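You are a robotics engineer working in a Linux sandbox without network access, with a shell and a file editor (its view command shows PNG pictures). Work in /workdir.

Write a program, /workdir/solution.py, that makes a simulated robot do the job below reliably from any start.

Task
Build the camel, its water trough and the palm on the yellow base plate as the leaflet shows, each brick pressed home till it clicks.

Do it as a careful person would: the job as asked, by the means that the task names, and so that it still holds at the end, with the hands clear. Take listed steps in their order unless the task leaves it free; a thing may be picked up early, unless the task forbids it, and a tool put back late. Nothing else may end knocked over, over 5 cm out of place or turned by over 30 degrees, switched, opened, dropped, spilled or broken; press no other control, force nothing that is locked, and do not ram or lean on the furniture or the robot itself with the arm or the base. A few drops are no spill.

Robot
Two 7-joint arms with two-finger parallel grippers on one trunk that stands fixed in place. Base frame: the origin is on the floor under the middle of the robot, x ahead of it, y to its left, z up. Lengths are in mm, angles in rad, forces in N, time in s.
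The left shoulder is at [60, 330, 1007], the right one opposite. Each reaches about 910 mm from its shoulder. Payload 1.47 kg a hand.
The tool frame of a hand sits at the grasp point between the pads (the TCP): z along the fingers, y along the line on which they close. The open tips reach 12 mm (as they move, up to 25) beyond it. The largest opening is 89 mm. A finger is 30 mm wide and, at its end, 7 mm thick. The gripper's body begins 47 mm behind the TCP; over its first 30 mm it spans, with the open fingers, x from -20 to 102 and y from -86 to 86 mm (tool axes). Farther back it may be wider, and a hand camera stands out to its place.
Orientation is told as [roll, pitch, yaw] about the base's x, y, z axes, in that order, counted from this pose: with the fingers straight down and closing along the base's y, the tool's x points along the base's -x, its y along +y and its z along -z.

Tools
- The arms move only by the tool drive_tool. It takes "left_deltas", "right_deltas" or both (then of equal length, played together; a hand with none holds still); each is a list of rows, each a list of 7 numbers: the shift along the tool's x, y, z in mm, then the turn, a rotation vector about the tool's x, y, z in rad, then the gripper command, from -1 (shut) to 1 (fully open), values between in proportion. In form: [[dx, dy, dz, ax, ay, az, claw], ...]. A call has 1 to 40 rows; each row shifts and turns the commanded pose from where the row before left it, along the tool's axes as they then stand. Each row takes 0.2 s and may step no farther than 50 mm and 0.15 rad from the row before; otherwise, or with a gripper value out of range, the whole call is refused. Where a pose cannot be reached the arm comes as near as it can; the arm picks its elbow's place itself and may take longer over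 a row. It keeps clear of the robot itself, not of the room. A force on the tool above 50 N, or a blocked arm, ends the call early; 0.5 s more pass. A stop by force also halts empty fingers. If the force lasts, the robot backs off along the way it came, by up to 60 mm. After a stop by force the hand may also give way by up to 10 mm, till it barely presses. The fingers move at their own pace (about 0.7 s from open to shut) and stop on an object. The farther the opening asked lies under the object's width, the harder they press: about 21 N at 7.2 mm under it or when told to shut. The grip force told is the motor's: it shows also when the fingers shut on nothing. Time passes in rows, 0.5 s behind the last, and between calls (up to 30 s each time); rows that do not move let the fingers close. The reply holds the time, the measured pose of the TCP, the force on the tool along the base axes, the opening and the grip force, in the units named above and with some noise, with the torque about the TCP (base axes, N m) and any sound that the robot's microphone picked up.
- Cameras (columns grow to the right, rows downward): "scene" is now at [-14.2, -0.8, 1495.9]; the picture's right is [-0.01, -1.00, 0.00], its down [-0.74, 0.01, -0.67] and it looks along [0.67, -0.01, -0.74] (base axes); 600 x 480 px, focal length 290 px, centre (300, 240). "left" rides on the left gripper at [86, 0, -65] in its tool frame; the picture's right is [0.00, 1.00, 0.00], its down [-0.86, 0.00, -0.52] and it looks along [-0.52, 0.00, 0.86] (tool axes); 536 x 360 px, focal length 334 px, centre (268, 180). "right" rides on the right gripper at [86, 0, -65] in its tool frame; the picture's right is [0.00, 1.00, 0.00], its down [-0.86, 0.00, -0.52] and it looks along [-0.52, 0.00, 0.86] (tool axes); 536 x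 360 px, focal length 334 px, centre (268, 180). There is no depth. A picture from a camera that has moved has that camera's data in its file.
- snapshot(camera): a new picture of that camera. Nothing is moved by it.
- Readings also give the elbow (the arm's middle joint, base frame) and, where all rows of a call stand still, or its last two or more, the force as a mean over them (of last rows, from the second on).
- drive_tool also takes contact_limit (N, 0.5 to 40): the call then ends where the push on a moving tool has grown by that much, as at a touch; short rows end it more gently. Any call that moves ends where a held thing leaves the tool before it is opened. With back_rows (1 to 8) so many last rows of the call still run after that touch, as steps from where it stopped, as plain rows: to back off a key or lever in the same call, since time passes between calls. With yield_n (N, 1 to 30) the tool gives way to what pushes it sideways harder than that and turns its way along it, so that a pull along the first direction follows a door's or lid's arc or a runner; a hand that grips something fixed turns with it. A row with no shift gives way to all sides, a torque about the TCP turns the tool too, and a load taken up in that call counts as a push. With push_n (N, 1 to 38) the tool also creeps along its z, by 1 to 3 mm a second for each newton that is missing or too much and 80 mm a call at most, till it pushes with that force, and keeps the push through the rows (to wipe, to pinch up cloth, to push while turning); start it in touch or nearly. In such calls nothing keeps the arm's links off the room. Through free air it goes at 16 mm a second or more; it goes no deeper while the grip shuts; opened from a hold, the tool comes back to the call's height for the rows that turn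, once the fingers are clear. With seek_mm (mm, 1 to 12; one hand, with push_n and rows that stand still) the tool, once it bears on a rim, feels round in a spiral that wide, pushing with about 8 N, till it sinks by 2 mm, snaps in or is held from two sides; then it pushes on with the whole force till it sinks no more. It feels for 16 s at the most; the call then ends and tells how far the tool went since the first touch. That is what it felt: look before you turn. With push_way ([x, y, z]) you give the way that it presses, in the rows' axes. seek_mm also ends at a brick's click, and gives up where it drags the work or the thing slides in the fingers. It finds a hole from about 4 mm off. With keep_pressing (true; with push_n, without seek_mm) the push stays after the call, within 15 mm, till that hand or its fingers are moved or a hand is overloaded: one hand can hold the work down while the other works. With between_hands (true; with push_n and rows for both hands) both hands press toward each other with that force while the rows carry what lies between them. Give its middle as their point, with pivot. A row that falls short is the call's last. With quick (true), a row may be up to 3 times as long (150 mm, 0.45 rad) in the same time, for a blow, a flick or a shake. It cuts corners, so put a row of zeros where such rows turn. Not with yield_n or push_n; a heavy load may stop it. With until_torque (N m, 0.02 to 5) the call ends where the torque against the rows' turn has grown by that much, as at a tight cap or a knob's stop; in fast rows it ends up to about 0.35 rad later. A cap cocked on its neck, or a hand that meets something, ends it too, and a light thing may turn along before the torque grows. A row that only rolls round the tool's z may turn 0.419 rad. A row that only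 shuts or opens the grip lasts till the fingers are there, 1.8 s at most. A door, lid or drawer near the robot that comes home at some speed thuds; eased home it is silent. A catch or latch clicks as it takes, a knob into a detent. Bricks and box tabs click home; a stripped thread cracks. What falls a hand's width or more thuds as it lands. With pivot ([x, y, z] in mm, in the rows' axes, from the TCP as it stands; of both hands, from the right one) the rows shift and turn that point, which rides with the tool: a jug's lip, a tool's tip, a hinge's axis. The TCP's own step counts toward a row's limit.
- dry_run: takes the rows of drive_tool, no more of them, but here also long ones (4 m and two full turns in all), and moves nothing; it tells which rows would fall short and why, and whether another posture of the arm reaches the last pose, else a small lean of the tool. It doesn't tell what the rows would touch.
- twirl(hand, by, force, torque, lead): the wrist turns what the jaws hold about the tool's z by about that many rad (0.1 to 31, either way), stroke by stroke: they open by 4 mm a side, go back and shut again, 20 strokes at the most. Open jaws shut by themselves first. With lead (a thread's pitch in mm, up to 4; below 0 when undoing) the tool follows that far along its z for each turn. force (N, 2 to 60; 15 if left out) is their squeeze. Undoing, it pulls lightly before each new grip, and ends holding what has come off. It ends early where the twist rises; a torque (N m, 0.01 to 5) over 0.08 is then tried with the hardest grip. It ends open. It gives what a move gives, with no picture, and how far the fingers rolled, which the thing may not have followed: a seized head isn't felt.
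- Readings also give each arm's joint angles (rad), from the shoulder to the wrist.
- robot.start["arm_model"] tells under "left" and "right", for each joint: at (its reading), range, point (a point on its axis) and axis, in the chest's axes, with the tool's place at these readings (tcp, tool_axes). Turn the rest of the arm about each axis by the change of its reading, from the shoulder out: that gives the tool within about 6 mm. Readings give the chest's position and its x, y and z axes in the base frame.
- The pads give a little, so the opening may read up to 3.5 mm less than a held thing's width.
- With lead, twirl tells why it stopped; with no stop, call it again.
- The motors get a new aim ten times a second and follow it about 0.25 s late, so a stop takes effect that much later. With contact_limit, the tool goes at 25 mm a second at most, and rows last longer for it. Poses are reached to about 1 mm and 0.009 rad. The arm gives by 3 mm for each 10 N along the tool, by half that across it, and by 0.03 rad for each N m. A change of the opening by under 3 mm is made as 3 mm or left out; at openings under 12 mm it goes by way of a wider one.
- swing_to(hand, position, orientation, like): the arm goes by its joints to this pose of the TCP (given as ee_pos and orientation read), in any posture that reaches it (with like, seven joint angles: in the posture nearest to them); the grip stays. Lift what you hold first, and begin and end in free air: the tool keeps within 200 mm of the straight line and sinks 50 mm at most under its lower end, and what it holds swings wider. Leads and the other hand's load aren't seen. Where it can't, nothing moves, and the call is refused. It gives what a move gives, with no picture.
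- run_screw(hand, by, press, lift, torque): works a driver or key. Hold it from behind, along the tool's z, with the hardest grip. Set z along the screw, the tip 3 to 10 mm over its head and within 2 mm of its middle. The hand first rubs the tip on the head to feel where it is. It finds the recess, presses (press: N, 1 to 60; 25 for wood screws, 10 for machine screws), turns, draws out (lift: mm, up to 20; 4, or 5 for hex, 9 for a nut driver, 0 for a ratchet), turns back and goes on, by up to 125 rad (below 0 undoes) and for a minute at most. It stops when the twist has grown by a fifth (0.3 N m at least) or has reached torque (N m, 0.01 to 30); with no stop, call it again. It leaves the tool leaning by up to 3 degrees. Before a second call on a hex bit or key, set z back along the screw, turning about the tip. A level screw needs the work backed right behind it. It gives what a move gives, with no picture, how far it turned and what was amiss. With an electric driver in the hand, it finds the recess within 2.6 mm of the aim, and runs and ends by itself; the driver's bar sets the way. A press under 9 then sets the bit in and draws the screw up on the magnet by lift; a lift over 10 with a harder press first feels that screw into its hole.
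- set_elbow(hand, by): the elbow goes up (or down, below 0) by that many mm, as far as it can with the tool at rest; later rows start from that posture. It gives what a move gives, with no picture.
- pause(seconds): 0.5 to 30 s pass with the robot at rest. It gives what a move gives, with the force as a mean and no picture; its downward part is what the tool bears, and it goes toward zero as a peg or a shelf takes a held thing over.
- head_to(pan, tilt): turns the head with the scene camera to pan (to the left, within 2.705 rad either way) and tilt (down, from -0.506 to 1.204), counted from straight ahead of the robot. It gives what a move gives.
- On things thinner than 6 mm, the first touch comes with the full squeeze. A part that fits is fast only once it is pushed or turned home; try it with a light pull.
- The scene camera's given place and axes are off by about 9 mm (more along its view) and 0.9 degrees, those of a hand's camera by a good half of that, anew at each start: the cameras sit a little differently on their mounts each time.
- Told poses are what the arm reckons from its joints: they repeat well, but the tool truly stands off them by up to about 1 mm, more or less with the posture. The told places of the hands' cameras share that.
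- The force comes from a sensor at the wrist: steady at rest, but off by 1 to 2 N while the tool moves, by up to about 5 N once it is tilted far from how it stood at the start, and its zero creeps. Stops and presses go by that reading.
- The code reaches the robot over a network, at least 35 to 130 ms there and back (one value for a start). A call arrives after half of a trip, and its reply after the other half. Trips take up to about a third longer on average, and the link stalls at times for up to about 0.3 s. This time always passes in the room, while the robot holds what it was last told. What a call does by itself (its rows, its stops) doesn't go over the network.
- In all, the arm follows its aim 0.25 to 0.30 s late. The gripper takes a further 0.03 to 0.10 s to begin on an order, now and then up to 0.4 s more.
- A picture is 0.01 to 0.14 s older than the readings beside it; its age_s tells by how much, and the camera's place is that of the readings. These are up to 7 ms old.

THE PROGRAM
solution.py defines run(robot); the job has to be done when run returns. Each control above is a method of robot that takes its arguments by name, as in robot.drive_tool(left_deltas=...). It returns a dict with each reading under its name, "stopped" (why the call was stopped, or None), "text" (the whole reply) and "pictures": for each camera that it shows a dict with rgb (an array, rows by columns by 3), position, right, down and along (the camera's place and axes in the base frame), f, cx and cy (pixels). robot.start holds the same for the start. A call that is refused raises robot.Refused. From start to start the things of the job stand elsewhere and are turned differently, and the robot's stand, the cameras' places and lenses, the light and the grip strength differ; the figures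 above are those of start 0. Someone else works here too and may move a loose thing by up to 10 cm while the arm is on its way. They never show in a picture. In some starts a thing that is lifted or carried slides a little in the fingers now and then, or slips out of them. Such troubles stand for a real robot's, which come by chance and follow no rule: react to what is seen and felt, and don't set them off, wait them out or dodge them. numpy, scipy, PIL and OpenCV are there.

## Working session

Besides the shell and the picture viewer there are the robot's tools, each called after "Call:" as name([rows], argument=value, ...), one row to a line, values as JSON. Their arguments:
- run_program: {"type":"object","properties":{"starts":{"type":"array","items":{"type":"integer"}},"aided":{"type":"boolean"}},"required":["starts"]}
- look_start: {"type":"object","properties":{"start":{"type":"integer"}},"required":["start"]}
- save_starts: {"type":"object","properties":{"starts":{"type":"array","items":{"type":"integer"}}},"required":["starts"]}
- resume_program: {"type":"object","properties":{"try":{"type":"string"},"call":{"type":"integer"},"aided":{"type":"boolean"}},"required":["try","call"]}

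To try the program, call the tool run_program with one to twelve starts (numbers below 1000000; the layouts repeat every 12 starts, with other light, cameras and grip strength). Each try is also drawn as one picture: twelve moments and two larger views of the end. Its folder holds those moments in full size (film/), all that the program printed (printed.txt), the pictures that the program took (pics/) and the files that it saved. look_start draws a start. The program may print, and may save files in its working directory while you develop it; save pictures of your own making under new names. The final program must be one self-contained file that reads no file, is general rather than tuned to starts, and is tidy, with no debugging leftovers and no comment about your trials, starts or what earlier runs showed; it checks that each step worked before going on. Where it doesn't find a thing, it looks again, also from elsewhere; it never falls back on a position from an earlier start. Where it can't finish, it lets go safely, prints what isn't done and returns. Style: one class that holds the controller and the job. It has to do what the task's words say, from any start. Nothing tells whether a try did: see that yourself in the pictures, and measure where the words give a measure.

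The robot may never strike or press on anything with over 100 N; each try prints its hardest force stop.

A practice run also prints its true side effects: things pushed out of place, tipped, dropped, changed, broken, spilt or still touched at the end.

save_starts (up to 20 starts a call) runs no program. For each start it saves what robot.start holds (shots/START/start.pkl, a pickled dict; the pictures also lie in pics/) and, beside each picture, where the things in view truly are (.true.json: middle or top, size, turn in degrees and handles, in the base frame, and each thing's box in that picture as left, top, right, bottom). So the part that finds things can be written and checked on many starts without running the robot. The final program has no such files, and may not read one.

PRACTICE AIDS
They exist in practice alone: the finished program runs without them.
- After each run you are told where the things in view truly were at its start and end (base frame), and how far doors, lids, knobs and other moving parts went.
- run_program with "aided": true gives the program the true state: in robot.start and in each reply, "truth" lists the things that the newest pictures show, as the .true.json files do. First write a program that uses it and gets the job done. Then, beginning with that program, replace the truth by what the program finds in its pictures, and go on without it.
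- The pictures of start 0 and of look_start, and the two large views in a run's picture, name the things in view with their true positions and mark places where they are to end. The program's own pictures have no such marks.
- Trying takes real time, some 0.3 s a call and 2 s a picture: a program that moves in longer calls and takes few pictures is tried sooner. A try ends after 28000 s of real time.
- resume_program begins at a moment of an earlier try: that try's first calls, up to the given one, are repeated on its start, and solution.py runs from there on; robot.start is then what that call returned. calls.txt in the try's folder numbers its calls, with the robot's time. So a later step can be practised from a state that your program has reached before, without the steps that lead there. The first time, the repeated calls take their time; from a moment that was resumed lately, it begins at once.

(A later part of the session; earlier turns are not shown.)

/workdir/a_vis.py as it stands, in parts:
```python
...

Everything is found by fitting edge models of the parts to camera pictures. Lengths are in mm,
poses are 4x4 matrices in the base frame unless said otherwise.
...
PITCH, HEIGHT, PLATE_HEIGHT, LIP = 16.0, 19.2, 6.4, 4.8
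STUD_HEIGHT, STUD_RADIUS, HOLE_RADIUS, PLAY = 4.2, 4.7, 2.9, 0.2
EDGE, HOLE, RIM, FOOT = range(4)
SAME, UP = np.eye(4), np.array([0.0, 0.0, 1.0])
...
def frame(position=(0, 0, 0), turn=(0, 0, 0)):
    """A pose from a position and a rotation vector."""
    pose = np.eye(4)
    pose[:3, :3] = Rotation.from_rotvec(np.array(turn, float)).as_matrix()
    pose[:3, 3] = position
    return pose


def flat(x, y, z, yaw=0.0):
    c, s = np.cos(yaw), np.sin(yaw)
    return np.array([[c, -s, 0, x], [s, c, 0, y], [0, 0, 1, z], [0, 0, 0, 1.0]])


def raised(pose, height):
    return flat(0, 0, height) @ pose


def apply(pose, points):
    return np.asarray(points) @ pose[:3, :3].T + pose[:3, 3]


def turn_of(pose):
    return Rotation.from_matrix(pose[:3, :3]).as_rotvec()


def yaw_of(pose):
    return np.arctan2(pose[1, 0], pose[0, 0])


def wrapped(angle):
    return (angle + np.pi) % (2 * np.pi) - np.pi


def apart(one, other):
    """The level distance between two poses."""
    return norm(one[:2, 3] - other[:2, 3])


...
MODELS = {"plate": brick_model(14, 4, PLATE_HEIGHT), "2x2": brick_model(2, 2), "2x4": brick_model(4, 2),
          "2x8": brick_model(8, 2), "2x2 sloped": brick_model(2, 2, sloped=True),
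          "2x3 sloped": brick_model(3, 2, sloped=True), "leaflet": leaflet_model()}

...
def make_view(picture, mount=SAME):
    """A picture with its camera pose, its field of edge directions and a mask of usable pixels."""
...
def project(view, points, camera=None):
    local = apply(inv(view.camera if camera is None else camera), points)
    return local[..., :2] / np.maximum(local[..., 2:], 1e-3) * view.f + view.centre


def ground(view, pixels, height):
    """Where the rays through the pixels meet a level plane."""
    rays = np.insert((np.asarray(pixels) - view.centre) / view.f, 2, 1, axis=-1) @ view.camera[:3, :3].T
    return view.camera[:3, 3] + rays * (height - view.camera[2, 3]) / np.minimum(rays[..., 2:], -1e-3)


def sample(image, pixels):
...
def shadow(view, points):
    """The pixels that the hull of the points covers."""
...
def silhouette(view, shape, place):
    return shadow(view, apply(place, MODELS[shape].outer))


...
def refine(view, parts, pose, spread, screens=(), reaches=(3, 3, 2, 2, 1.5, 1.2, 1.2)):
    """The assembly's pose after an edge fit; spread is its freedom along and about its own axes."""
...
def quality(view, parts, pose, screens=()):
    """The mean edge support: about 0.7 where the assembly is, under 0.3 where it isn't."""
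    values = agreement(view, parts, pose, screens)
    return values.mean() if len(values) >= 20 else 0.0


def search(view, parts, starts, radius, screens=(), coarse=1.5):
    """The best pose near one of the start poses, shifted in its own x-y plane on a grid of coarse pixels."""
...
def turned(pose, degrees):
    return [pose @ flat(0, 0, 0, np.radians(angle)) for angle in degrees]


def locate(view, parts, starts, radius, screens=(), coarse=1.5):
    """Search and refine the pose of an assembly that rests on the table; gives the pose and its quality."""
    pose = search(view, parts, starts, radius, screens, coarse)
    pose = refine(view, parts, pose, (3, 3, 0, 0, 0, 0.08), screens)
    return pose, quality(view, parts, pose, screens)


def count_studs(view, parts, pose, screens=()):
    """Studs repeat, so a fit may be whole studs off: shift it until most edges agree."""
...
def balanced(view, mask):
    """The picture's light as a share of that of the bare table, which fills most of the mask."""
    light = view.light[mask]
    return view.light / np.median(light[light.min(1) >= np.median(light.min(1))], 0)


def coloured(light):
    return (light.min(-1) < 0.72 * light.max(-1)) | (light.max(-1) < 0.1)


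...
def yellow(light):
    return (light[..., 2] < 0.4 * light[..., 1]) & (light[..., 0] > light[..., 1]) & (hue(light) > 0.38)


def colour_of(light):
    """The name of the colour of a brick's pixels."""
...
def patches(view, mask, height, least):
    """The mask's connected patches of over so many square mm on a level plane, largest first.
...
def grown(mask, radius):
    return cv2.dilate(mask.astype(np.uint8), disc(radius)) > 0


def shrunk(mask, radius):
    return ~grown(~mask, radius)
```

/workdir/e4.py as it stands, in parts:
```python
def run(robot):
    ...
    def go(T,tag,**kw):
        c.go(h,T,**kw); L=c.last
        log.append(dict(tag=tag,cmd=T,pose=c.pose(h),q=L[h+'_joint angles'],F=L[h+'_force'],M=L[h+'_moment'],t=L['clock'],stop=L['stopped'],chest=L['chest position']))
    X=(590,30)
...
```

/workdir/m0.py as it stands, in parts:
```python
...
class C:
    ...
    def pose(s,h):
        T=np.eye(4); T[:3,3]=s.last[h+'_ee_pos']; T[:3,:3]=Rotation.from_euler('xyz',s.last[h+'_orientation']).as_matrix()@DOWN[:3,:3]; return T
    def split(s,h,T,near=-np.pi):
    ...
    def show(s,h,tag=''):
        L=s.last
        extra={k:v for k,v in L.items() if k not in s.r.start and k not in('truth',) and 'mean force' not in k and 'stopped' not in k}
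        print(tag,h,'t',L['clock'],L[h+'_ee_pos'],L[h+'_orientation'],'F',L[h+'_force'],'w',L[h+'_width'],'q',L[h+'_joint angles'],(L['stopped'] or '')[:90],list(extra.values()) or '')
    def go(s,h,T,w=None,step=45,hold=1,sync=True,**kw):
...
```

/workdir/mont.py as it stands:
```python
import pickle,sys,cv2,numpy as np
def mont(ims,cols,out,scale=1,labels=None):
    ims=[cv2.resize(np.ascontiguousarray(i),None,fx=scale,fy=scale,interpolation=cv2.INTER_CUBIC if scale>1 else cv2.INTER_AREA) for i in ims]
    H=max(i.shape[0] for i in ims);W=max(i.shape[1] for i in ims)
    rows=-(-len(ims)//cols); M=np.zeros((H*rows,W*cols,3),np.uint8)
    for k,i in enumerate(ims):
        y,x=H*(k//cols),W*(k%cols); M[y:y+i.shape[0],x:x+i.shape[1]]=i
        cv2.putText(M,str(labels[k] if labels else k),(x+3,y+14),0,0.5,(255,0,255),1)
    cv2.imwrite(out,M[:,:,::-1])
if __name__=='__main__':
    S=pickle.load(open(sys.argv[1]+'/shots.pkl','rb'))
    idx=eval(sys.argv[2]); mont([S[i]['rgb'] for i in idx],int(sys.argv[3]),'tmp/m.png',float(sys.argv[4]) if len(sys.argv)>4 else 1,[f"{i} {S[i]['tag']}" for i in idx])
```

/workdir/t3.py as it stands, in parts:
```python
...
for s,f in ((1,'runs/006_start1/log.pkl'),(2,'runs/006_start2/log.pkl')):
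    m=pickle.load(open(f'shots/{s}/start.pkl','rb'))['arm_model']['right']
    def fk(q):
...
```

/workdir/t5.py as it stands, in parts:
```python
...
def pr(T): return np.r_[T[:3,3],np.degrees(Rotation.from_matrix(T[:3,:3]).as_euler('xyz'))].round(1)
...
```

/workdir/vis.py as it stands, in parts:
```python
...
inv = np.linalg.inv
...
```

View /workdir/tmp/m.png

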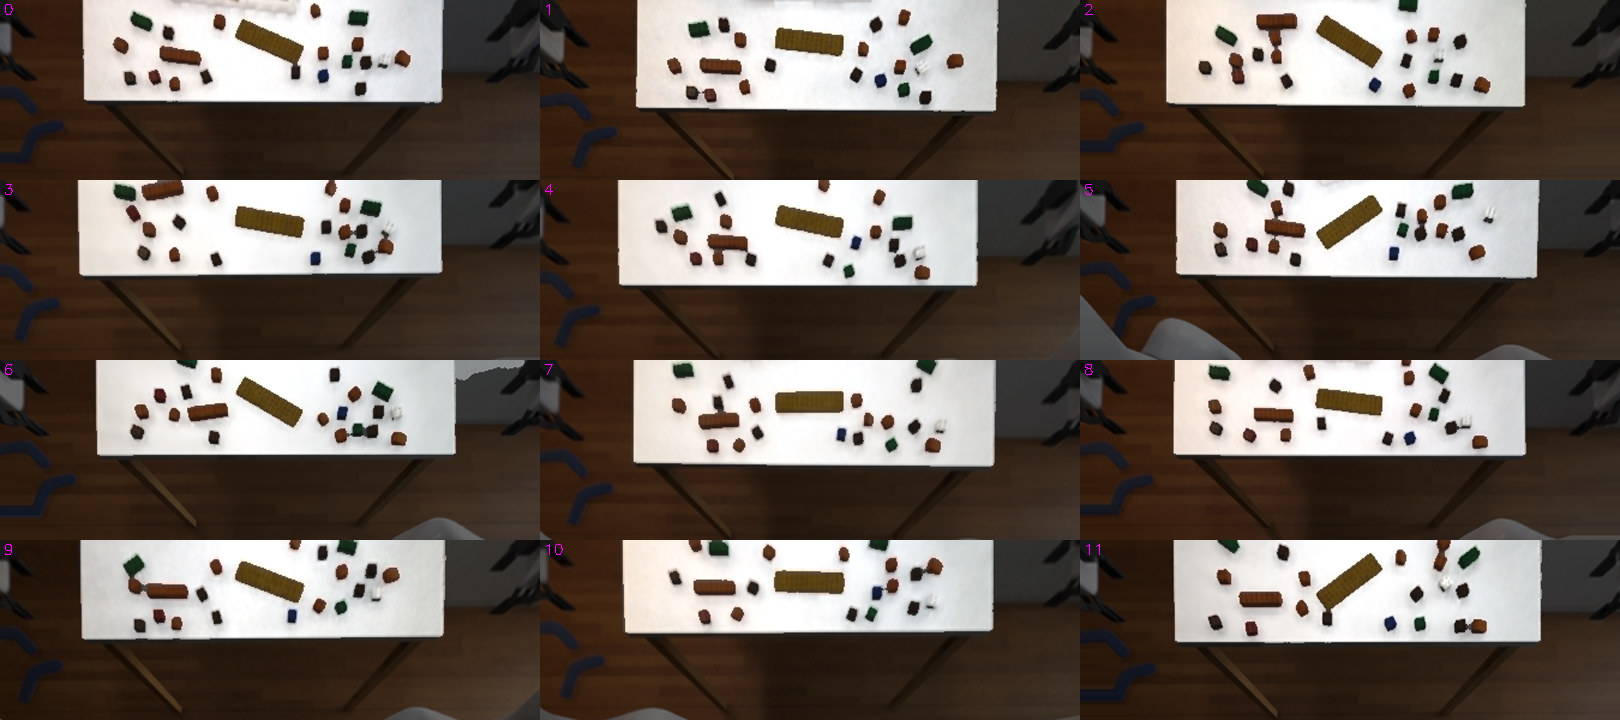

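```bash
cd /workdir && cat > b_core.py <<'E'


def table_front(view, near):
    """The pose of the middle of the table's front edge (x away from the robot) and half its length."""
    x, y = np.meshgrid(np.arange(-450, 150, 4.0) + near[0, 3], np.arange(-900, 900, 4.0) + near[1, 3], indexing="ij")
    top = SimpleNamespace(light=sample(view.light, project(view, np.dstack([x, y, np.full(x.shape, near[2, 3])]))))
    middle = np.hypot(x - near[0, 3], y - near[1, 3]) < 120
    light = balanced(top, middle)
    bare = grown(shrunk((light.min(2) > 0.6 * light.max(2)) & (light.max(2) > 0.3), 2), 2)
    labels = cv2.connectedComponents(bare.astype(np.uint8))[1]
    table = labels == np.bincount(labels[bare & middle]).argmax()
    x, y = x[table.argmax(0), 0][table.any(0)], y[0, table.any(0)]
    inner = abs(y - near[1, 3]) < 300
    line = least_squares(lambda p: x[inner] - np.polyval(p, y[inner]), (0, np.median(x[inner])), loss="cauchy").x
    left, right = np.percentile(y[abs(x - np.polyval(line, y)) < 25], (100, 0))
    middle = (left + right) / 2
    return flat(np.polyval(line, middle), middle, near[2, 3], -np.arctan(line[0])), (left - right) / 2


# ---------------------------------------------------------------- the hand and the job

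HANDS = ("right", "left")
DOWN = frame(turn=(np.pi, 0, 0))  # fingers down, camera towards +x
WIDE = 88.7
TABLE_GUESS = 740.0  # only where the search begins: the height is measured by touch
PLATE, LEAFLET = [("plate", SAME)], [("leaflet", SAME)]

# The leaflet's steps: colour, shape, middle along the plate (+ is the palm's end), level,
# quarter turns, and the place along the plate over which the brick is held and pressed.
STEPS = [SimpleNamespace(colour=colour, shape=shape, held_at=held_at, level=level,
                         place=flat(along, 0, PLATE_HEIGHT + level * HEIGHT, quarters * np.pi / 2))
         for colour, shape, along, level, quarters, held_at in (
             ("brown", "2x2", -80, 0, 0, -80), ("brown", "2x2", -16, 0, 0, -16), ("blue", "2x2", 48, 0, 0, 48),
             ("orange", "2x2", -80, 1, 0, -80), ("orange", "2x2", -16, 1, 0, -16),
             ("orange", "2x8", -32, 2, 0, -48),
             ("orange", "2x2 sloped", -80, 3, 2, -78), ("red", "2x2", -48, 3, 0, -48),
             ("orange", "2x2 sloped", -16, 3, 0, -18),
             ("white", "2x2", -48, 4, 0, -48), ("orange", "2x2", 16, 3, 0, 16),
             ("orange", "2x2", 16, 4, 0, 16), ("orange", "2x3 sloped", 24, 5, 0, 16),
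             ("brown", "2x2", 96, 0, 0, 96), ("brown", "2x2", 96, 1, 0, 96),
             ("brown", "2x2", 96, 2, 0, 96), ("brown", "2x2", 96, 3, 0, 96),
             ("green", "2x4", 96, 4, 1, 96), ("green", "2x4", 96, 5, 0, 96), ("green", "2x2", 96, 6, 0, 96))]


def symmetries(shape):
    """The turns that leave a part as it is."""
    return turned(SAME, {"2x2": (0, 90, 180, 270), "2x2 sloped": (0,), "2x3 sloped": (0,)}.get(shape, (0, 180)))


def tool(position, heading, lean=(0, 0)):
    """A hand's pose from the way its camera stands out and its lean (a level rotation vector)."""
    return frame(position, (*lean, 0)) @ flat(0, 0, 0, heading) @ DOWN


def tip(opening):
    """How far the fingertips reach beyond the grasp point."""
    return np.interp(opening, (0, 16, 32, 48, 64, 82.8, WIDE), (24.5, 25.1, 24.9, 23.3, 20.2, 14.7, 12.4))


def finger_points(opening, side):
    end = tip(opening)
    return np.array([(x, side * (opening / 2 + y), z)
                     for z, thick in ((end, 7.5), (end - 10, 9.5), (end - 20, 12), (end - 30, 19), (-47, 42))
                     for y in (0, thick) for x in np.linspace(-15, 15, 7)])


def hand_points(opening):
    """Points on the outside of the fingers, gripper, camera and wrist, in the tool's frame."""
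    wide = max(opening / 2 + 42, 60)
    body = product((-20, 20), np.linspace(-wide, wide, 9), (-47, -77))
    camera = product(np.linspace(40, 102, 4), (-22, 0, 22), (-47, -90))
    wrist = [(r * np.cos(angle), 58 * np.sin(angle), z) for angle in np.arange(12) * np.pi / 6
             for r, z in ((40, -80), (42, -115), (45, -150), (55, -190), (58, -230), (58, -270))]
    return np.vstack([finger_points(opening, 1), finger_points(opening, -1), *body, *camera, *wrist])


def width_in(hold, shape):
    """The width between the pads of a part that has this pose in the tool's frame."""
    return np.ptp(apply(hold, MODELS[shape].outer)[:, 1])


def name(brick):
    return f"{brick.colour} {brick.shape} brick"


class CamelBuilder:
    """Finds the plate and the bricks, brings the plate within reach of both hands and builds on it."""

    def __init__(self, robot):
        self.robot, self.reading = robot, robot.start
        self.aim = {hand: self.pose(hand) for hand in HANDS}  # the commanded poses
        self.opening = dict.fromkeys(HANDS, WIDE)
        self.mount = dict.fromkeys(HANDS, SAME)  # true camera poses in the told ones
        axes = np.array(robot.start["chest axes"])
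        self.shoulder = {hand: robot.start["chest position"] + robot.start["arm_model"][hand]["point"][0] @ axes
                         for hand in HANDS}
        self.active = None  # the hand that is out over the table
        self.held = None  # what it holds: a part, with its pose in the tool's frame as "hold"
        self.table, self.front, self.half_width = TABLE_GUESS, None, None
        self.plate = self.site = self.leaflet = None
        self.built = list(PLATE)  # shapes and their places on the plate
        self.loose = []  # bricks on the table: colour, shape, place

    # ------------------------------------------------------------ readings and rows

    def pose(self, hand):
        pose = frame(self.reading[hand + "_ee_pos"],
                     Rotation.from_euler("xyz", self.reading[hand + "_orientation"]).as_rotvec())
        return pose @ frame(turn=(0, np.pi, 0))

    def force(self, hand):
        return np.array(self.reading[hand + "_force"], float)

    def holding(self, hand):
        return abs(self.reading[hand + "_width"] + 1 - width_in(self.held.hold, self.held.shape)) < 4

    def drive(self, hand, poses, opening=None, **options):
        """Plays one commanded pose a row; gives the reason if the call was stopped."""
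        if opening is not None:
            self.opening[hand] = opening
        claw = float(np.clip(2 * self.opening[hand] / WIDE - 1, -1, 1))
        for first in range(0, len(poses), 40):
            chain = [self.aim[hand]] + poses[first:first + 40]
            steps = [inv(here) @ there for here, there in zip(chain, chain[1:])]
            rows = [[*step[:3, 3].tolist(), *turn_of(step).tolist(), claw] for step in steps]
            self.reading = self.robot.drive_tool(**{hand + "_deltas": rows}, **options)
            self.aim[hand] = self.pose(hand) if self.reading["stopped"] else chain[-1]
            if self.reading["stopped"]:
                return self.reading["stopped"]
        return None

    def set_opening(self, hand, opening):
        self.drive(hand, [self.aim[hand]] * 2, opening)

    def bearing(self, hand, pose):
        x, y, _ = pose[:3, 3] - self.shoulder[hand]
        return np.arctan2(y, x)

    def split(self, hand, pose, roll=0.0):
        """Position, heading and lean of a pose; of all like headings the one nearest to the wrist's roll."""
        axis = np.cross(-UP, pose[:3, 2])
        lean = axis[:2] * np.arctan2(norm(axis), -pose[2, 2]) / max(norm(axis), 1e-9)
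        near = self.bearing(hand, pose) + roll
        return np.r_[pose[:3, 3], near + wrapped(yaw_of(frame(turn=(*-lean, 0)) @ pose) - near), lean]

    def here(self, hand):
        roll = self.reading[hand + "_joint angles"][6]
        return self.split(hand, self.aim[hand], roll if hand == "left" else -roll)

    @staticmethod
    def leg(start, end, step=45.0):
        """Poses on the straight way between two split poses, the end included."""
        way = end - start
        count = int(max(norm(way[:3]) / step, (abs(way[3]) + norm(way[4:])) / 0.14)) + 1
        return [tool(v[:3], v[3], v[4:]) for v in np.linspace(start, end, count + 1)[1:]]

    def move(self, hand, goal, opening=None, step=45.0, **options):
        """A straight move that ends unloaded; gives the reason if it was stopped."""
        start = self.here(hand)
        end = self.split(hand, goal, start[3] - self.bearing(hand, goal))
        stopped = self.drive(hand, self.leg(start, end, step), opening, **options)
        self.aim[hand] = self.pose(hand)
        return stopped

    def withdraw(self, hand, height, opening=None):
        goal = raised(self.pose(hand), height)
        for _ in range(3):
            if not self.move(hand, goal, opening, step=15):
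                break

    # ------------------------------------------------------------ reach and room

    def reaches(self, hand, pose):
        """Whether the arm reaches the pose without its wrist rolling to the stop."""
        wrist = pose[:3, 3] - 247 * pose[:3, 2] - self.shoulder[hand]
        along = wrist @ pose[:3, 2]
        roll = self.split(hand, pose)[3] - self.bearing(hand, pose)
        return np.hypot(along, norm(wrist - along * pose[:3, 2]) - 76) < 644 and abs(roll) < np.pi - 0.45

    def model_parts(self):
        return [(shape, self.plate @ place) for shape, place in self.built]

    def screens(self, but=None):
        return [(brick.shape, brick.place) for brick in self.loose if brick is not but]

    @staticmethod
    def gap(points, shape, place):
        """The least distance from the points to a part; the leaflet gets a margin."""
        bounds = MODELS[shape].bounds
        distance = (apply(inv(place), points) @ bounds[:, :3].T - bounds[:, 3]).max(1).min()
        return distance - (8 if shape == "leaflet" else 0)

    def room(self, points, but=None):
        """The least distance from the points to the things on the table."""
        parts = self.screens(but) + [("leaflet", self.leaflet)] * (self.leaflet is not None)
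        if self.plate is not None and not any(thing and thing.shape == "plate" for thing in (but, self.held)):
            parts += self.model_parts()
        return min([self.gap(points, *part) for part in parts], default=np.inf)

    def on_table(self, points, margin):
        local = apply(inv(self.front), points)
        return (local[..., 0] > margin) & (local[..., 0] < 430) & (abs(local[..., 1]) < self.half_width - margin)

    def outline(self, hand, opening=None):
        """Points on the hand and on what it holds, in the tool's frame."""
        if self.held is None or hand != self.active:
            return hand_points(self.reading[hand + "_width"] if opening is None else opening)
        model = MODELS[self.held.shape]
        return np.vstack([hand_points(width_in(self.held.hold, self.held.shape)),
                          apply(self.held.hold, np.vstack([model.outer, model.points[model.kinds == EDGE][::3]]))])

    def route(self, hand, goal, opening):
        """The lowest way to the goal that keeps clear of everything: up, across and down."""
        start, end = self.here(hand), self.split(hand, goal)
        points = np.vstack([self.outline(hand), self.outline(hand, opening)])
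        for back, lift in product((0, 70, 140), range(0, 220, 15)):
            first, last = start.copy(), end.copy()
            first[2], last[2] = np.maximum((start[2], end[2]), min(start[2], end[2]) + lift)
            corners = [start, first, last, end]
            if back:
                corners[2:2] = [first - (back, 0, 0, 0, 0, 0), last - (back, 0, 0, 0, 0, 0)]
            across = [pose for one, other in zip(corners[1:-2], corners[2:-1]) for pose in self.leg(one, other, 14)]
            swept = np.vstack([apply(pose, points) for pose in across])
            if min(self.room(swept), swept[:, 2].min() - self.table) > 10:
                legs = [self.leg(one, other) for one, other in zip(corners, corners[1:]) if norm(other - one) > 1e-6]
                return [pose for leg in legs for pose in leg + leg[-1:]] or [goal]
        return None

    def travel(self, hand, goal, opening=None):
        """Takes the hand to the goal, with the other one out of the way; false if it loses what it holds."""
        if self.active not in (None, hand):
            self.park(self.active)
        self.active = hand
        for _ in range(4):
            poses = self.route(hand, goal, opening)
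            if poses is None:
                return False
            stopped = self.drive(hand, poses, opening)
            self.aim[hand] = self.pose(hand)
            if self.held is not None and not self.holding(hand):
                return self.lose(hand)
            miss = inv(goal) @ self.aim[hand]
            if not stopped and norm(miss[:3, 3]) < 6 and norm(turn_of(miss)) < 0.04:
                return True
        return False

    def park(self, hand):
        side = np.sign(self.shoulder[hand][1])
        self.active = hand
        self.travel(hand, tool(self.shoulder[hand] + (400, side * 190, -40), -np.pi / 2))
        self.active = None

    def lose(self, hand):
        print(f"The {hand} hand lost the {self.held.shape} part; looking for it.")
        self.held = None
        self.set_opening(hand, WIDE)
        return False

    # ------------------------------------------------------------ seeing

    def look(self, hand):
        view = make_view(self.robot.snapshot(camera=hand)["pictures"][hand], self.mount[hand])
        view.tool = self.pose(hand)
        for side in (1, -1):
            finger = apply(view.tool, finger_points(self.reading[hand + "_width"], side))
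            view.free[grown(shadow(view, finger), 2)] = 0
        return view

    def overview(self, hand, spot, distance, headings=(-90, 90, 0, -45, 45, -135, 135, 180)):
        """Looks at a spot on the table from about that far, from the first side that the hand can get to."""
        for heading, pitch in product(np.radians(headings), np.radians((0, 15, -15))):
            pose = flat(*spot[:2], self.table, heading) @ frame(turn=(0, -pitch, 0)) @ DOWN
            pose = pose @ flat(0.42 * distance - 86, 0, 65 - 0.91 * distance)
            opening = None if self.held else WIDE
            if self.reaches(hand, pose) and self.room(apply(pose, hand_points(WIDE))) > 15:
                if self.travel(hand, pose, opening):
                    return self.look(hand)
        return None

    def scan_scene(self):
        """The scene picture with a first guess of the plate in it."""
        for pan, tilt in ((0, 0.82), (0, 0.65), (0.4, 0.82), (-0.4, 0.82)):
            self.reading = self.robot.head_to(pan=pan, tilt=tilt)
            view = make_view(self.robot.snapshot(camera="scene")["pictures"]["scene"])
            spots = ground(view, np.indices(view.free.shape)[::-1].transpose(1, 2, 0), self.table)
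            region = (abs(spots[..., 0] - 750) < 250) & (abs(spots[..., 1]) < 500)
            for patch in patches(view, grown(yellow(balanced(view, region)) & region, 1), self.table + 8, 5000):
                if 190 < patch.length < 260:
                    return view, raised(patch.pose, -8)
        raise RuntimeError("the yellow base plate can't be seen")

    def fit_model(self, view, screens=()):
        """Fits the plate with what is built on it near its known pose; true if it is there."""
        screens = self.screens() + list(screens)
        pose = search(view, self.built, turned(self.plate, (0, -1.5, 1.5)), 7, screens, coarse=2)
        pose = refine(view, self.built, pose, (3, 3, 1, 0, 0, 0.03), screens)
        pose = count_studs(view, self.built, pose, screens)
        if quality(view, self.built, pose, screens) < 0.45:
            return False
        self.plate = pose
        return True

    def spot_model(self, view, heights=(0,)):
        """Finds the plate anywhere in a picture by its colour; true if it is there."""
        spots = ground(view, np.indices(view.free.shape)[::-1].transpose(1, 2, 0), self.table)
        usable = (view.free > 0) & self.on_table(spots, 0) & ~silhouette(view, "leaflet", self.leaflet)
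        if not usable.any():
            return False
        fits = []
        for patch in patches(view, grown(yellow(balanced(view, usable)) & usable, 3), self.table + 8, 2000)[:2]:
            for height in heights:
                starts = turned(raised(patch.pose, height - 8), np.add.outer((0, 180), np.arange(-6, 7, 2)).ravel())
                pose = search(view, self.built, starts, 24, coarse=2)
                pose = refine(view, self.built, pose, (3, 3, 3, 0, 0, 0.03))
                pose = refine(view, self.built, count_studs(view, self.built, pose), (3, 3, 3, 0, 0, 0.03))
                fits.append((quality(view, self.built, pose), pose))
        score, pose = max(fits, key=lambda fit: fit[0], default=(0, None))
        if score > 0.42:
            if len(self.built) == 1 and np.sin(yaw_of(pose)) > 0:
                pose = pose @ flat(0, 0, 0, np.pi)
            self.plate = pose
        return score > 0.42

    def find_model(self, hand):
        """Looks for the plate around its last known place."""
        for shift, headings in (((0, 0), (180, 0, -90, 90)), ((0, -110), (-90, 0)), ((0, 110), (90, 0))):
            view = self.overview(hand, self.plate[:2, 3] + shift, 380, headings)
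            if view is not None and (self.fit_model(view) or self.spot_model(view)):
                return view
        raise RuntimeError("the base plate is lost")

    def calibrate(self, hand):
        """Finds how the hand's camera really sits, from views of the plate on all sides."""
        for _ in range(3):
            view = self.overview(hand, self.plate[:2, 3], 340, (-90, 90, 0) if hand == "right" else (90, -90, 0))
            if view is not None and self.spot_model(view, (0, -12, 12)):
                views = self.views_round(hand, view)
                if len(views) >= 4 and self.solve_mount(hand, views) < 0.8:
                    return views
            self.mount[hand] = SAME
            self.park(hand)
            self.plate = self.scan_scene()[1]
        raise RuntimeError(f"the {hand} camera can't be calibrated on the plate")

    def views_round(self, hand, first):
        views = []
        bearing = self.bearing(hand, self.plate)
        centre = self.plate[:3, 3] + (-55 * np.cos(bearing), -55 * np.sin(bearing), 95)
        for roll in (None, *np.radians((-135, -45, 45, 135)) * (1 if hand == "right" else -1)):
            if roll is not None and not self.travel(hand, tool(centre, bearing + roll)):
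                continue
            view = first if roll is None else self.look(hand)
            pose = search(view, PLATE, turned(self.plate, (-1, 0, 1)), 14, coarse=2)
            for _ in range(2):
                pose = count_studs(view, PLATE, refine(view, PLATE, pose, (4, 4, 4, 0.02, 0.02, 0.02)))
            if quality(view, PLATE, pose) > 0.45:
                view.plate, view.told = inv(view.camera) @ pose, view.camera @ inv(self.mount[hand])
                views.append(view)
                self.solve_mount(hand, views)
        return views

    def solve_mount(self, hand, views):
        """Fits the camera's mount and the plate's pose to the views; gives the mean error left."""
        corners, start = MODELS["plate"].corners, flat(*self.plate[:2, 3], self.table, yaw_of(self.plate))

        def errors(v):
            plate, mount = start @ flat(v[6], v[7], 0, v[8]), frame(v[:3], v[3:6])
            misses = [(apply(view.told @ mount @ view.plate, corners) - apply(plate, corners)).ravel()
                      * (150 / norm(view.plate[:3, 3])) for view in views]
            return np.concatenate(misses + [v[:3] * 0.1, v[3:6] * 100])

        fit = least_squares(errors, np.zeros(9))
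        self.mount[hand], self.plate = frame(fit.x[:3], fit.x[3:6]), start @ flat(fit.x[6], fit.x[7], 0, fit.x[8])
        for view in views:
            view.camera = view.told @ self.mount[hand]
        return abs(fit.fun).mean()

    def feel_table(self, hand, views):
        """Measures the table's height by touching the plate's studs."""
        near = min((self.plate @ flat(x, 0, PLATE_HEIGHT + STUD_HEIGHT + tip(9)) for x in (-64, 64)),
                   key=lambda pose: norm(pose[:3, 3] - self.shoulder[hand]))
        for touch in (pose @ DOWN for pose in turned(near, (0, 180))):
            if self.reaches(hand, touch) and self.travel(hand, raised(touch, 30), 9):
                if self.move(hand, raised(touch, -25), step=2.5, contact_limit=3):
                    self.table += self.pose(hand)[2, 3] - touch[2, 3]
                    self.withdraw(hand, 30)
                    self.solve_mount(hand, views)
                    return
        raise RuntimeError("the plate can't be touched")

    def explore(self):
        """Finds the table, the plate and the leaflet, and calibrates both hands' cameras."""
        for hand in HANDS:
            self.park(hand)
        scene, self.plate = self.scan_scene()
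        guess = self.plate
        self.front, self.half_width = table_front(scene, guess)
        self.leaflet = locate(scene, LEAFLET, turned(flat(guess[0, 3] + 180, guess[1, 3], self.table),
                                                     range(-33, 34, 3)), 220, coarse=2)[0]
        self.feel_table("right", self.calibrate("right"))
        shift = flat(*(self.plate - guess)[:3, 3])
        self.front, self.leaflet = shift @ self.front, shift @ self.leaflet
        view = self.overview("right", self.leaflet[:2, 3] - (70, 0), 400, (180, 135, -90))
        if view is not None:
            pose, score = locate(view, LEAFLET, turned(self.leaflet, np.arange(-6, 6.1, 0.75)), 35, coarse=2)
            self.leaflet = pose if score > 0.45 else self.leaflet
            self.read_table(view)
        self.survey("right")
        self.calibrate("left")
        self.survey("left")

    def survey(self, hand, headings=None):
        """Looks over the hand's side of the table."""
        side = np.sign(self.shoulder[hand][1])
        for y in (130, 280, 430):
            view = self.overview(hand, apply(self.front, (165, side * y, 0)), 370,
                                 headings or (side * 90, -side * 90, 0))
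            if view is not None:
                self.read_table(view)

    def read_table(self, view):
        """Brings the list of loose bricks up to date from a hand's picture."""
        scale = view.f / norm(ground(view, view.centre, self.table) - view.camera[:3, 3])
        spots = ground(view, np.indices(view.free.shape)[::-1].transpose(1, 2, 0), self.table)
        fixed = self.model_parts() + [("leaflet", self.leaflet)]
        seen = (view.free > 0) & ~grown(np.any([silhouette(view, *part) for part in fixed], 0), 2 * scale)
        seen &= norm(spots - view.camera[:3, 3], axis=2) < 520
        unknown = seen & self.on_table(spots, 10)
        if unknown.sum() < 2000:
            return
        light = balanced(view, unknown)
        for brick in list(self.loose):
            mask = silhouette(view, brick.shape, brick.place)
            if self.in_view(view, seen, brick) > 0.8:
                pose = flat(*brick.place[:2, 3], self.table)
                parts, screens = [(brick.shape, inv(pose) @ brick.place)], self.screens(brick) + fixed
                pose, score = locate(view, parts, turned(pose, (0, -3, 3)), 4, screens)
                mask = silhouette(view, brick.shape, pose @ parts[0][1])
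                if score < 0.42 or colour_of(light[mask & seen]) != brick.colour:
                    self.loose = [other for other in self.loose if other is not brick]
                    continue
                brick.place = pose @ parts[0][1]
            unknown &= ~grown(mask, 2.5 * scale)
        tinted = coloured(light)
        edgy = (norm(view.field, axis=2) > 0.5) & ~grown(tinted | ~unknown, 5 * scale)
        for wanted in (tinted, shrunk(grown(edgy, 5 * scale), 5 * scale)):
            for _ in range(3):
                count = len(self.loose)
                for patch in patches(view, grown(shrunk(wanted & unknown, 3 * scale), 3 * scale), self.table + 12, 450):
                    brick = self.identify(view, light, seen, patch, fixed)
                    if brick is not None:
                        self.loose = [other for other in self.loose if apart(other.place, brick.place) > 20] + [brick]
                        unknown &= ~grown(silhouette(view, brick.shape, brick.place), 2.5 * scale)
                if len(self.loose) == count:
                    break

    @staticmethod
    def in_view(view, seen, brick):
        points = apply(brick.place, MODELS[brick.shape].points)
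        return sample(seen.astype(np.uint8), project(view, points)).mean()

    def identify(self, view, light, seen, patch, fixed):
        """The brick that explains a patch of the picture best, if any does."""
        rim = grown(patch.mask, 3) & ~patch.mask
        if (rim & ~seen).sum() > 0.2 * rim.sum():
            return None
        colour = colour_of(light[patch.mask])
        centre, screens = raised(patch.pose, -12), self.screens() + fixed
        screens = [(shape, place) for shape, place in screens if apart(place, centre) < 130]
        for merged in (False, True):
            fits = []
            for shape in {step.shape for step in STEPS if merged or step.colour == colour}:
                length, sweep = 2 * MODELS[shape].half[0], 360 // len(symmetries(shape))
                if patch.length < 0.8 * length or (not merged and patch.length > length + 40):
                    continue
                angles = range(-12, 13, 3) if length > 100 and not merged else range(0, sweep, 6)
                radius = patch.length / 2 if merged else 9
                pose, score = locate(view, [(shape, SAME)], turned(centre, angles), radius, screens, 2.5 if merged else 2)
                mask = silhouette(view, shape, pose) & seen
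                if not mask.any():
                    continue
                brick = SimpleNamespace(colour=colour_of(light[mask]), shape=shape, place=pose)
                covered = (mask & patch.mask).sum()
                if (score > 0.42 and covered > 0.6 * mask.sum() and self.in_view(view, seen, brick) > 0.8
                        and (merged or covered > 0.7 * patch.mask.sum())
                        and any(name(step) == name(brick) for step in STEPS)):
                    fits.append((score * np.sqrt(covered / (mask | patch.mask).sum()), brick))
            if fits:
                return max(fits, key=lambda fit: fit[0])[1]
        return None
E
cat > t8.py <<'E'
import sys
exec(open('a_vis.py').read()+open('b_core.py').read())
import pickle,time
from t5 import pr,draw,mont
class Fake:
    start=pickle.load(open('shots/0/start.pkl','rb'))
def load(i):
    S,M=pickle.load(open(f'runs/008_start{i}/shots.pkl','rb'))
    c=CamelBuilder(Fake); t=[t for t in S[0]['truth'] if 'plate' in t['name']][0]; P=flat(*t['centre'][:2],740,np.radians(t['yaw']))
    c.front,c.half_width=flat(510,0,740),600
    def view(k):
        p=S[k]; v=make_view(p,c.mount[p['cam']]); v.tool=p['tool']
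        for side in (1,-1): v.free[grown(shadow(v,apply(v.tool,finger_points(p['width'],side))),2)]=0
        return v
    c.leaflet=locate(make_view(S[0]),LEAFLET,turned(flat(880,0,740),range(-33,34,3)),220,coarse=2)[0]
    for h,ks in (('right',(2,4,5,6,7)),('left',(9,11,12,13,14))):
        c.plate=flat(15,-10,0)@P; v=view(ks[0]); ok=c.spot_model(v,(0,-12,12)); it=iter(ks[1:])
        c.travel=lambda *a:True; c.look=lambda h:view(next(it))
        V=c.views_round(h,v); print(i,h,ok,len(V),round(c.solve_mount(h,V),2),pr(c.mount[h]),pr(c.plate),pr(P))
    c.leaflet,q=locate(view(3),LEAFLET,turned(c.leaflet,np.arange(-6,6.1,.75)),45,coarse=2); print('  leaflet',pr(c.leaflet),q)
    return c,S,view
if __name__=='__main__':
    out={}
    for i in range(12):
        t=time.time(); c,S,view=load(i); out[i]=(c.mount,c.plate,c.leaflet); print(time.time()-t)
    pickle.dump(out,open('tmp/cal.pkl','wb'))
E
python3 t8.py
```

```text
0 right True 5 0.17 [ 3.4  0.1  3.9 -0.  -0.3 -0.3] [ 703.2  -21.1  740.     0.     0.  -113.1] [ 703.  -20.  740.    0.    0. -113.]
0 left True 5 0.11 [-4.   2.6 -2.5 -0.2 -0.2  0.3] [ 702.4  -20.3  740.     0.     0.  -113. ] [ 703.  -20.  740.    0.    0. -113.]
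  leaflet [822.4 103.2 740.    0.    0.   -7. ] 0.6960102744756271
25.585097074508667
1 right True 5 0.17 [ 2.5 -0.6  2.2  0.1 -0.2 -0.1] [729.7  19.8 740.    0.    0.  -96.4] [729.  21. 740.   0.   0. -96.]
1 left True 5 0.1 [-1.5 -1.  -3.9 -0.3  0.2 -0.2] [729.4  20.  740.    0.    0.  -96.7] [729.  21. 740.   0.   0. -96.]
  leaflet [871.7  25.8 740.    0.    0.   -1. ] 0.8467494024029457
14.556732177734375
2 right True 5 0.13 [-3.3  0.6 -4.4  0.4 -0.5 -0.3] [ 717.6   -9.1  740.     0.     0.  -121.9] [ 717.  -10.  740.    0.    0. -122.]
2 left True 5 0.13 [-1.4 -4.1  2.8 -0.4  0.   0. ] [ 717.4  -11.   740.     0.     0.  -121.9] [ 717.  -10.  740.    0.    0. -122.]
  leaflet [893.2  69.8 740.    0.    0.   -3.7] 0.8279301363924401
15.71036982536316
3 right True 5 0.11 [ 0.5  2.7  8.6 -0.   0.  -0. ] [ 676.7  -28.9  740.     0.     0.  -100.6] [ 678.  -28.  740.    0.    0. -100.]
3 left True 5 0.14 [-0.2  1.  11.9  0.2  0.7  0.2] [ 677.   -28.   740.     0.     0.  -100.3] [ 678.  -28.  740.    0.    0. -100.]
  leaflet [968.1 -50.1 740.    0.    0.   -4.6] 0.7744755873870857
12.902326345443726
4 right True 5 0.14 [-2.   1.6 -3.9 -0.1  0.   0.1] [ 717.5  -37.   740.     0.     0.  -101.7] [ 717.  -37.  740.    0.    0. -102.]
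4 left True 5 0.12 [-0.7  1.5  6.6  0.1 -0.4 -0.1] [ 717.4  -37.5  740.     0.     0.  -102. ] [ 717.  -37.  740.    0.    0. -102.]
  leaflet [966.7 -12.  740.    0.    0.    1.4] 0.8253716941702011
12.412172794342041
5 right True 5 0.12 [ 2.8 -0.4  7.4 -0.1 -0.1  0.4] [684.   21.  740.    0.    0.  -55.3] [684.  22. 740.   0.   0. -55.]
5 left True 5 0.12 [ 0.1 -1.3 -0.2 -0.2  0.5  0.5] [683.9  20.6 740.    0.    0.  -55.3] [684.  22. 740.   0.   0. -55.]
  leaflet [866.5 -84.9 740.    0.    0.   17.9] 0.7526661674782478
12.801807403564453
6 right True 5 0.13 [-3.3  5.1  0.1  0.1  0.1 -0.1] [ 682.2   26.3  740.     0.     0.  -120.6] [ 682.   25.  740.    0.    0. -121.]
6 left True 5 0.16 [ 0.4  1.9 -8.7  0.1  0.2 -0.2] [ 682.5   25.7  740.     0.     0.  -120.5] [ 682.   25.  740.    0.    0. -121.]
  leaflet [928.2  92.3 740.    0.    0.   13.9] 0.6688739866412304
12.84388780593872
7 right True 5 0.17 [ 0.6  2.6 -9.2  0.4  0.   0.2] [712.   12.7 740.    0.    0.  -88.2] [712.  13. 740.   0.   0. -88.]
7 left True 5 0.13 [ 2.   0.3 -1.7  0.4 -0.1 -0.1] [712.2  13.4 740.    0.    0.  -88. ] [712.  13. 740.   0.   0. -88.]
  leaflet [895.1  35.  740.    0.    0.   13.3] 0.699383286260086
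11.816887855529785
8 right True 5 0.14 [ 1.1  0.1 14.5  0.6  0.2 -0.5] [689.4   1.6 740.    0.    0.  -97.4] [689.   1. 740.   0.   0. -97.]
8 left True 5 0.17 [-5.1  6.1  5.  -0.1 -0.3 -0.2] [689.3   1.3 740.    0.    0.  -97.2] [689.   1. 740.   0.   0. -97.]
  leaflet [839.1 132.4 740.    0.    0.   -2.6] 0.8276256963254955
13.360509634017944
9 right True 5 0.13 [ 3.1 -0.2 -2.   0.1 -0.  -0.2] [ 687.8  -27.   740.     0.     0.  -111.1] [ 688.  -26.  740.    0.    0. -111.]
9 left True 5 0.18 [ 6.8  2.7 -2.3  0.5  0.3 -0.3] [ 687.6  -25.7  740.     0.     0.  -110.9] [ 688.  -26.  740.    0.    0. -111.]
  leaflet [893.7  93.9 740.    0.    0.   -8.7] 0.7923376858272125
10.205258846282959
10 right True 5 0.12 [ 4.4 -2.2 -9.8 -0.1  0.4  0.1] [664.9  -2.7 740.    0.    0.  -91.5] [665.  -3. 740.   0.   0. -91.]
10 left True 5 0.13 [-1.2  5.2 -0.2  0.2 -0.5  0. ] [666.   -1.5 740.    0.    0.  -91. ] [665.  -3. 740.   0.   0. -91.]
  leaflet [883.4  44.7 740.    0.    0.  -16. ] 0.7278236746699952
10.902719259262085
11 right True 5 0.12 [ 1.3 -1.   2.  -0.  -0.5  0.1] [702.1  28.3 740.    0.    0.  -53.3] [701.  30. 740.   0.   0. -53.]
11 left True 5 0.15 [-0.4  0.7  8.4  0.1 -0.3 -0.5] [701.8  29.9 740.    0.    0.  -53.4] [701.  30. 740.   0.   0. -53.]
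  leaflet [975.3 101.3 740.    0.    0.    1.2] 0.8440152497283481
11.28774905204773
```

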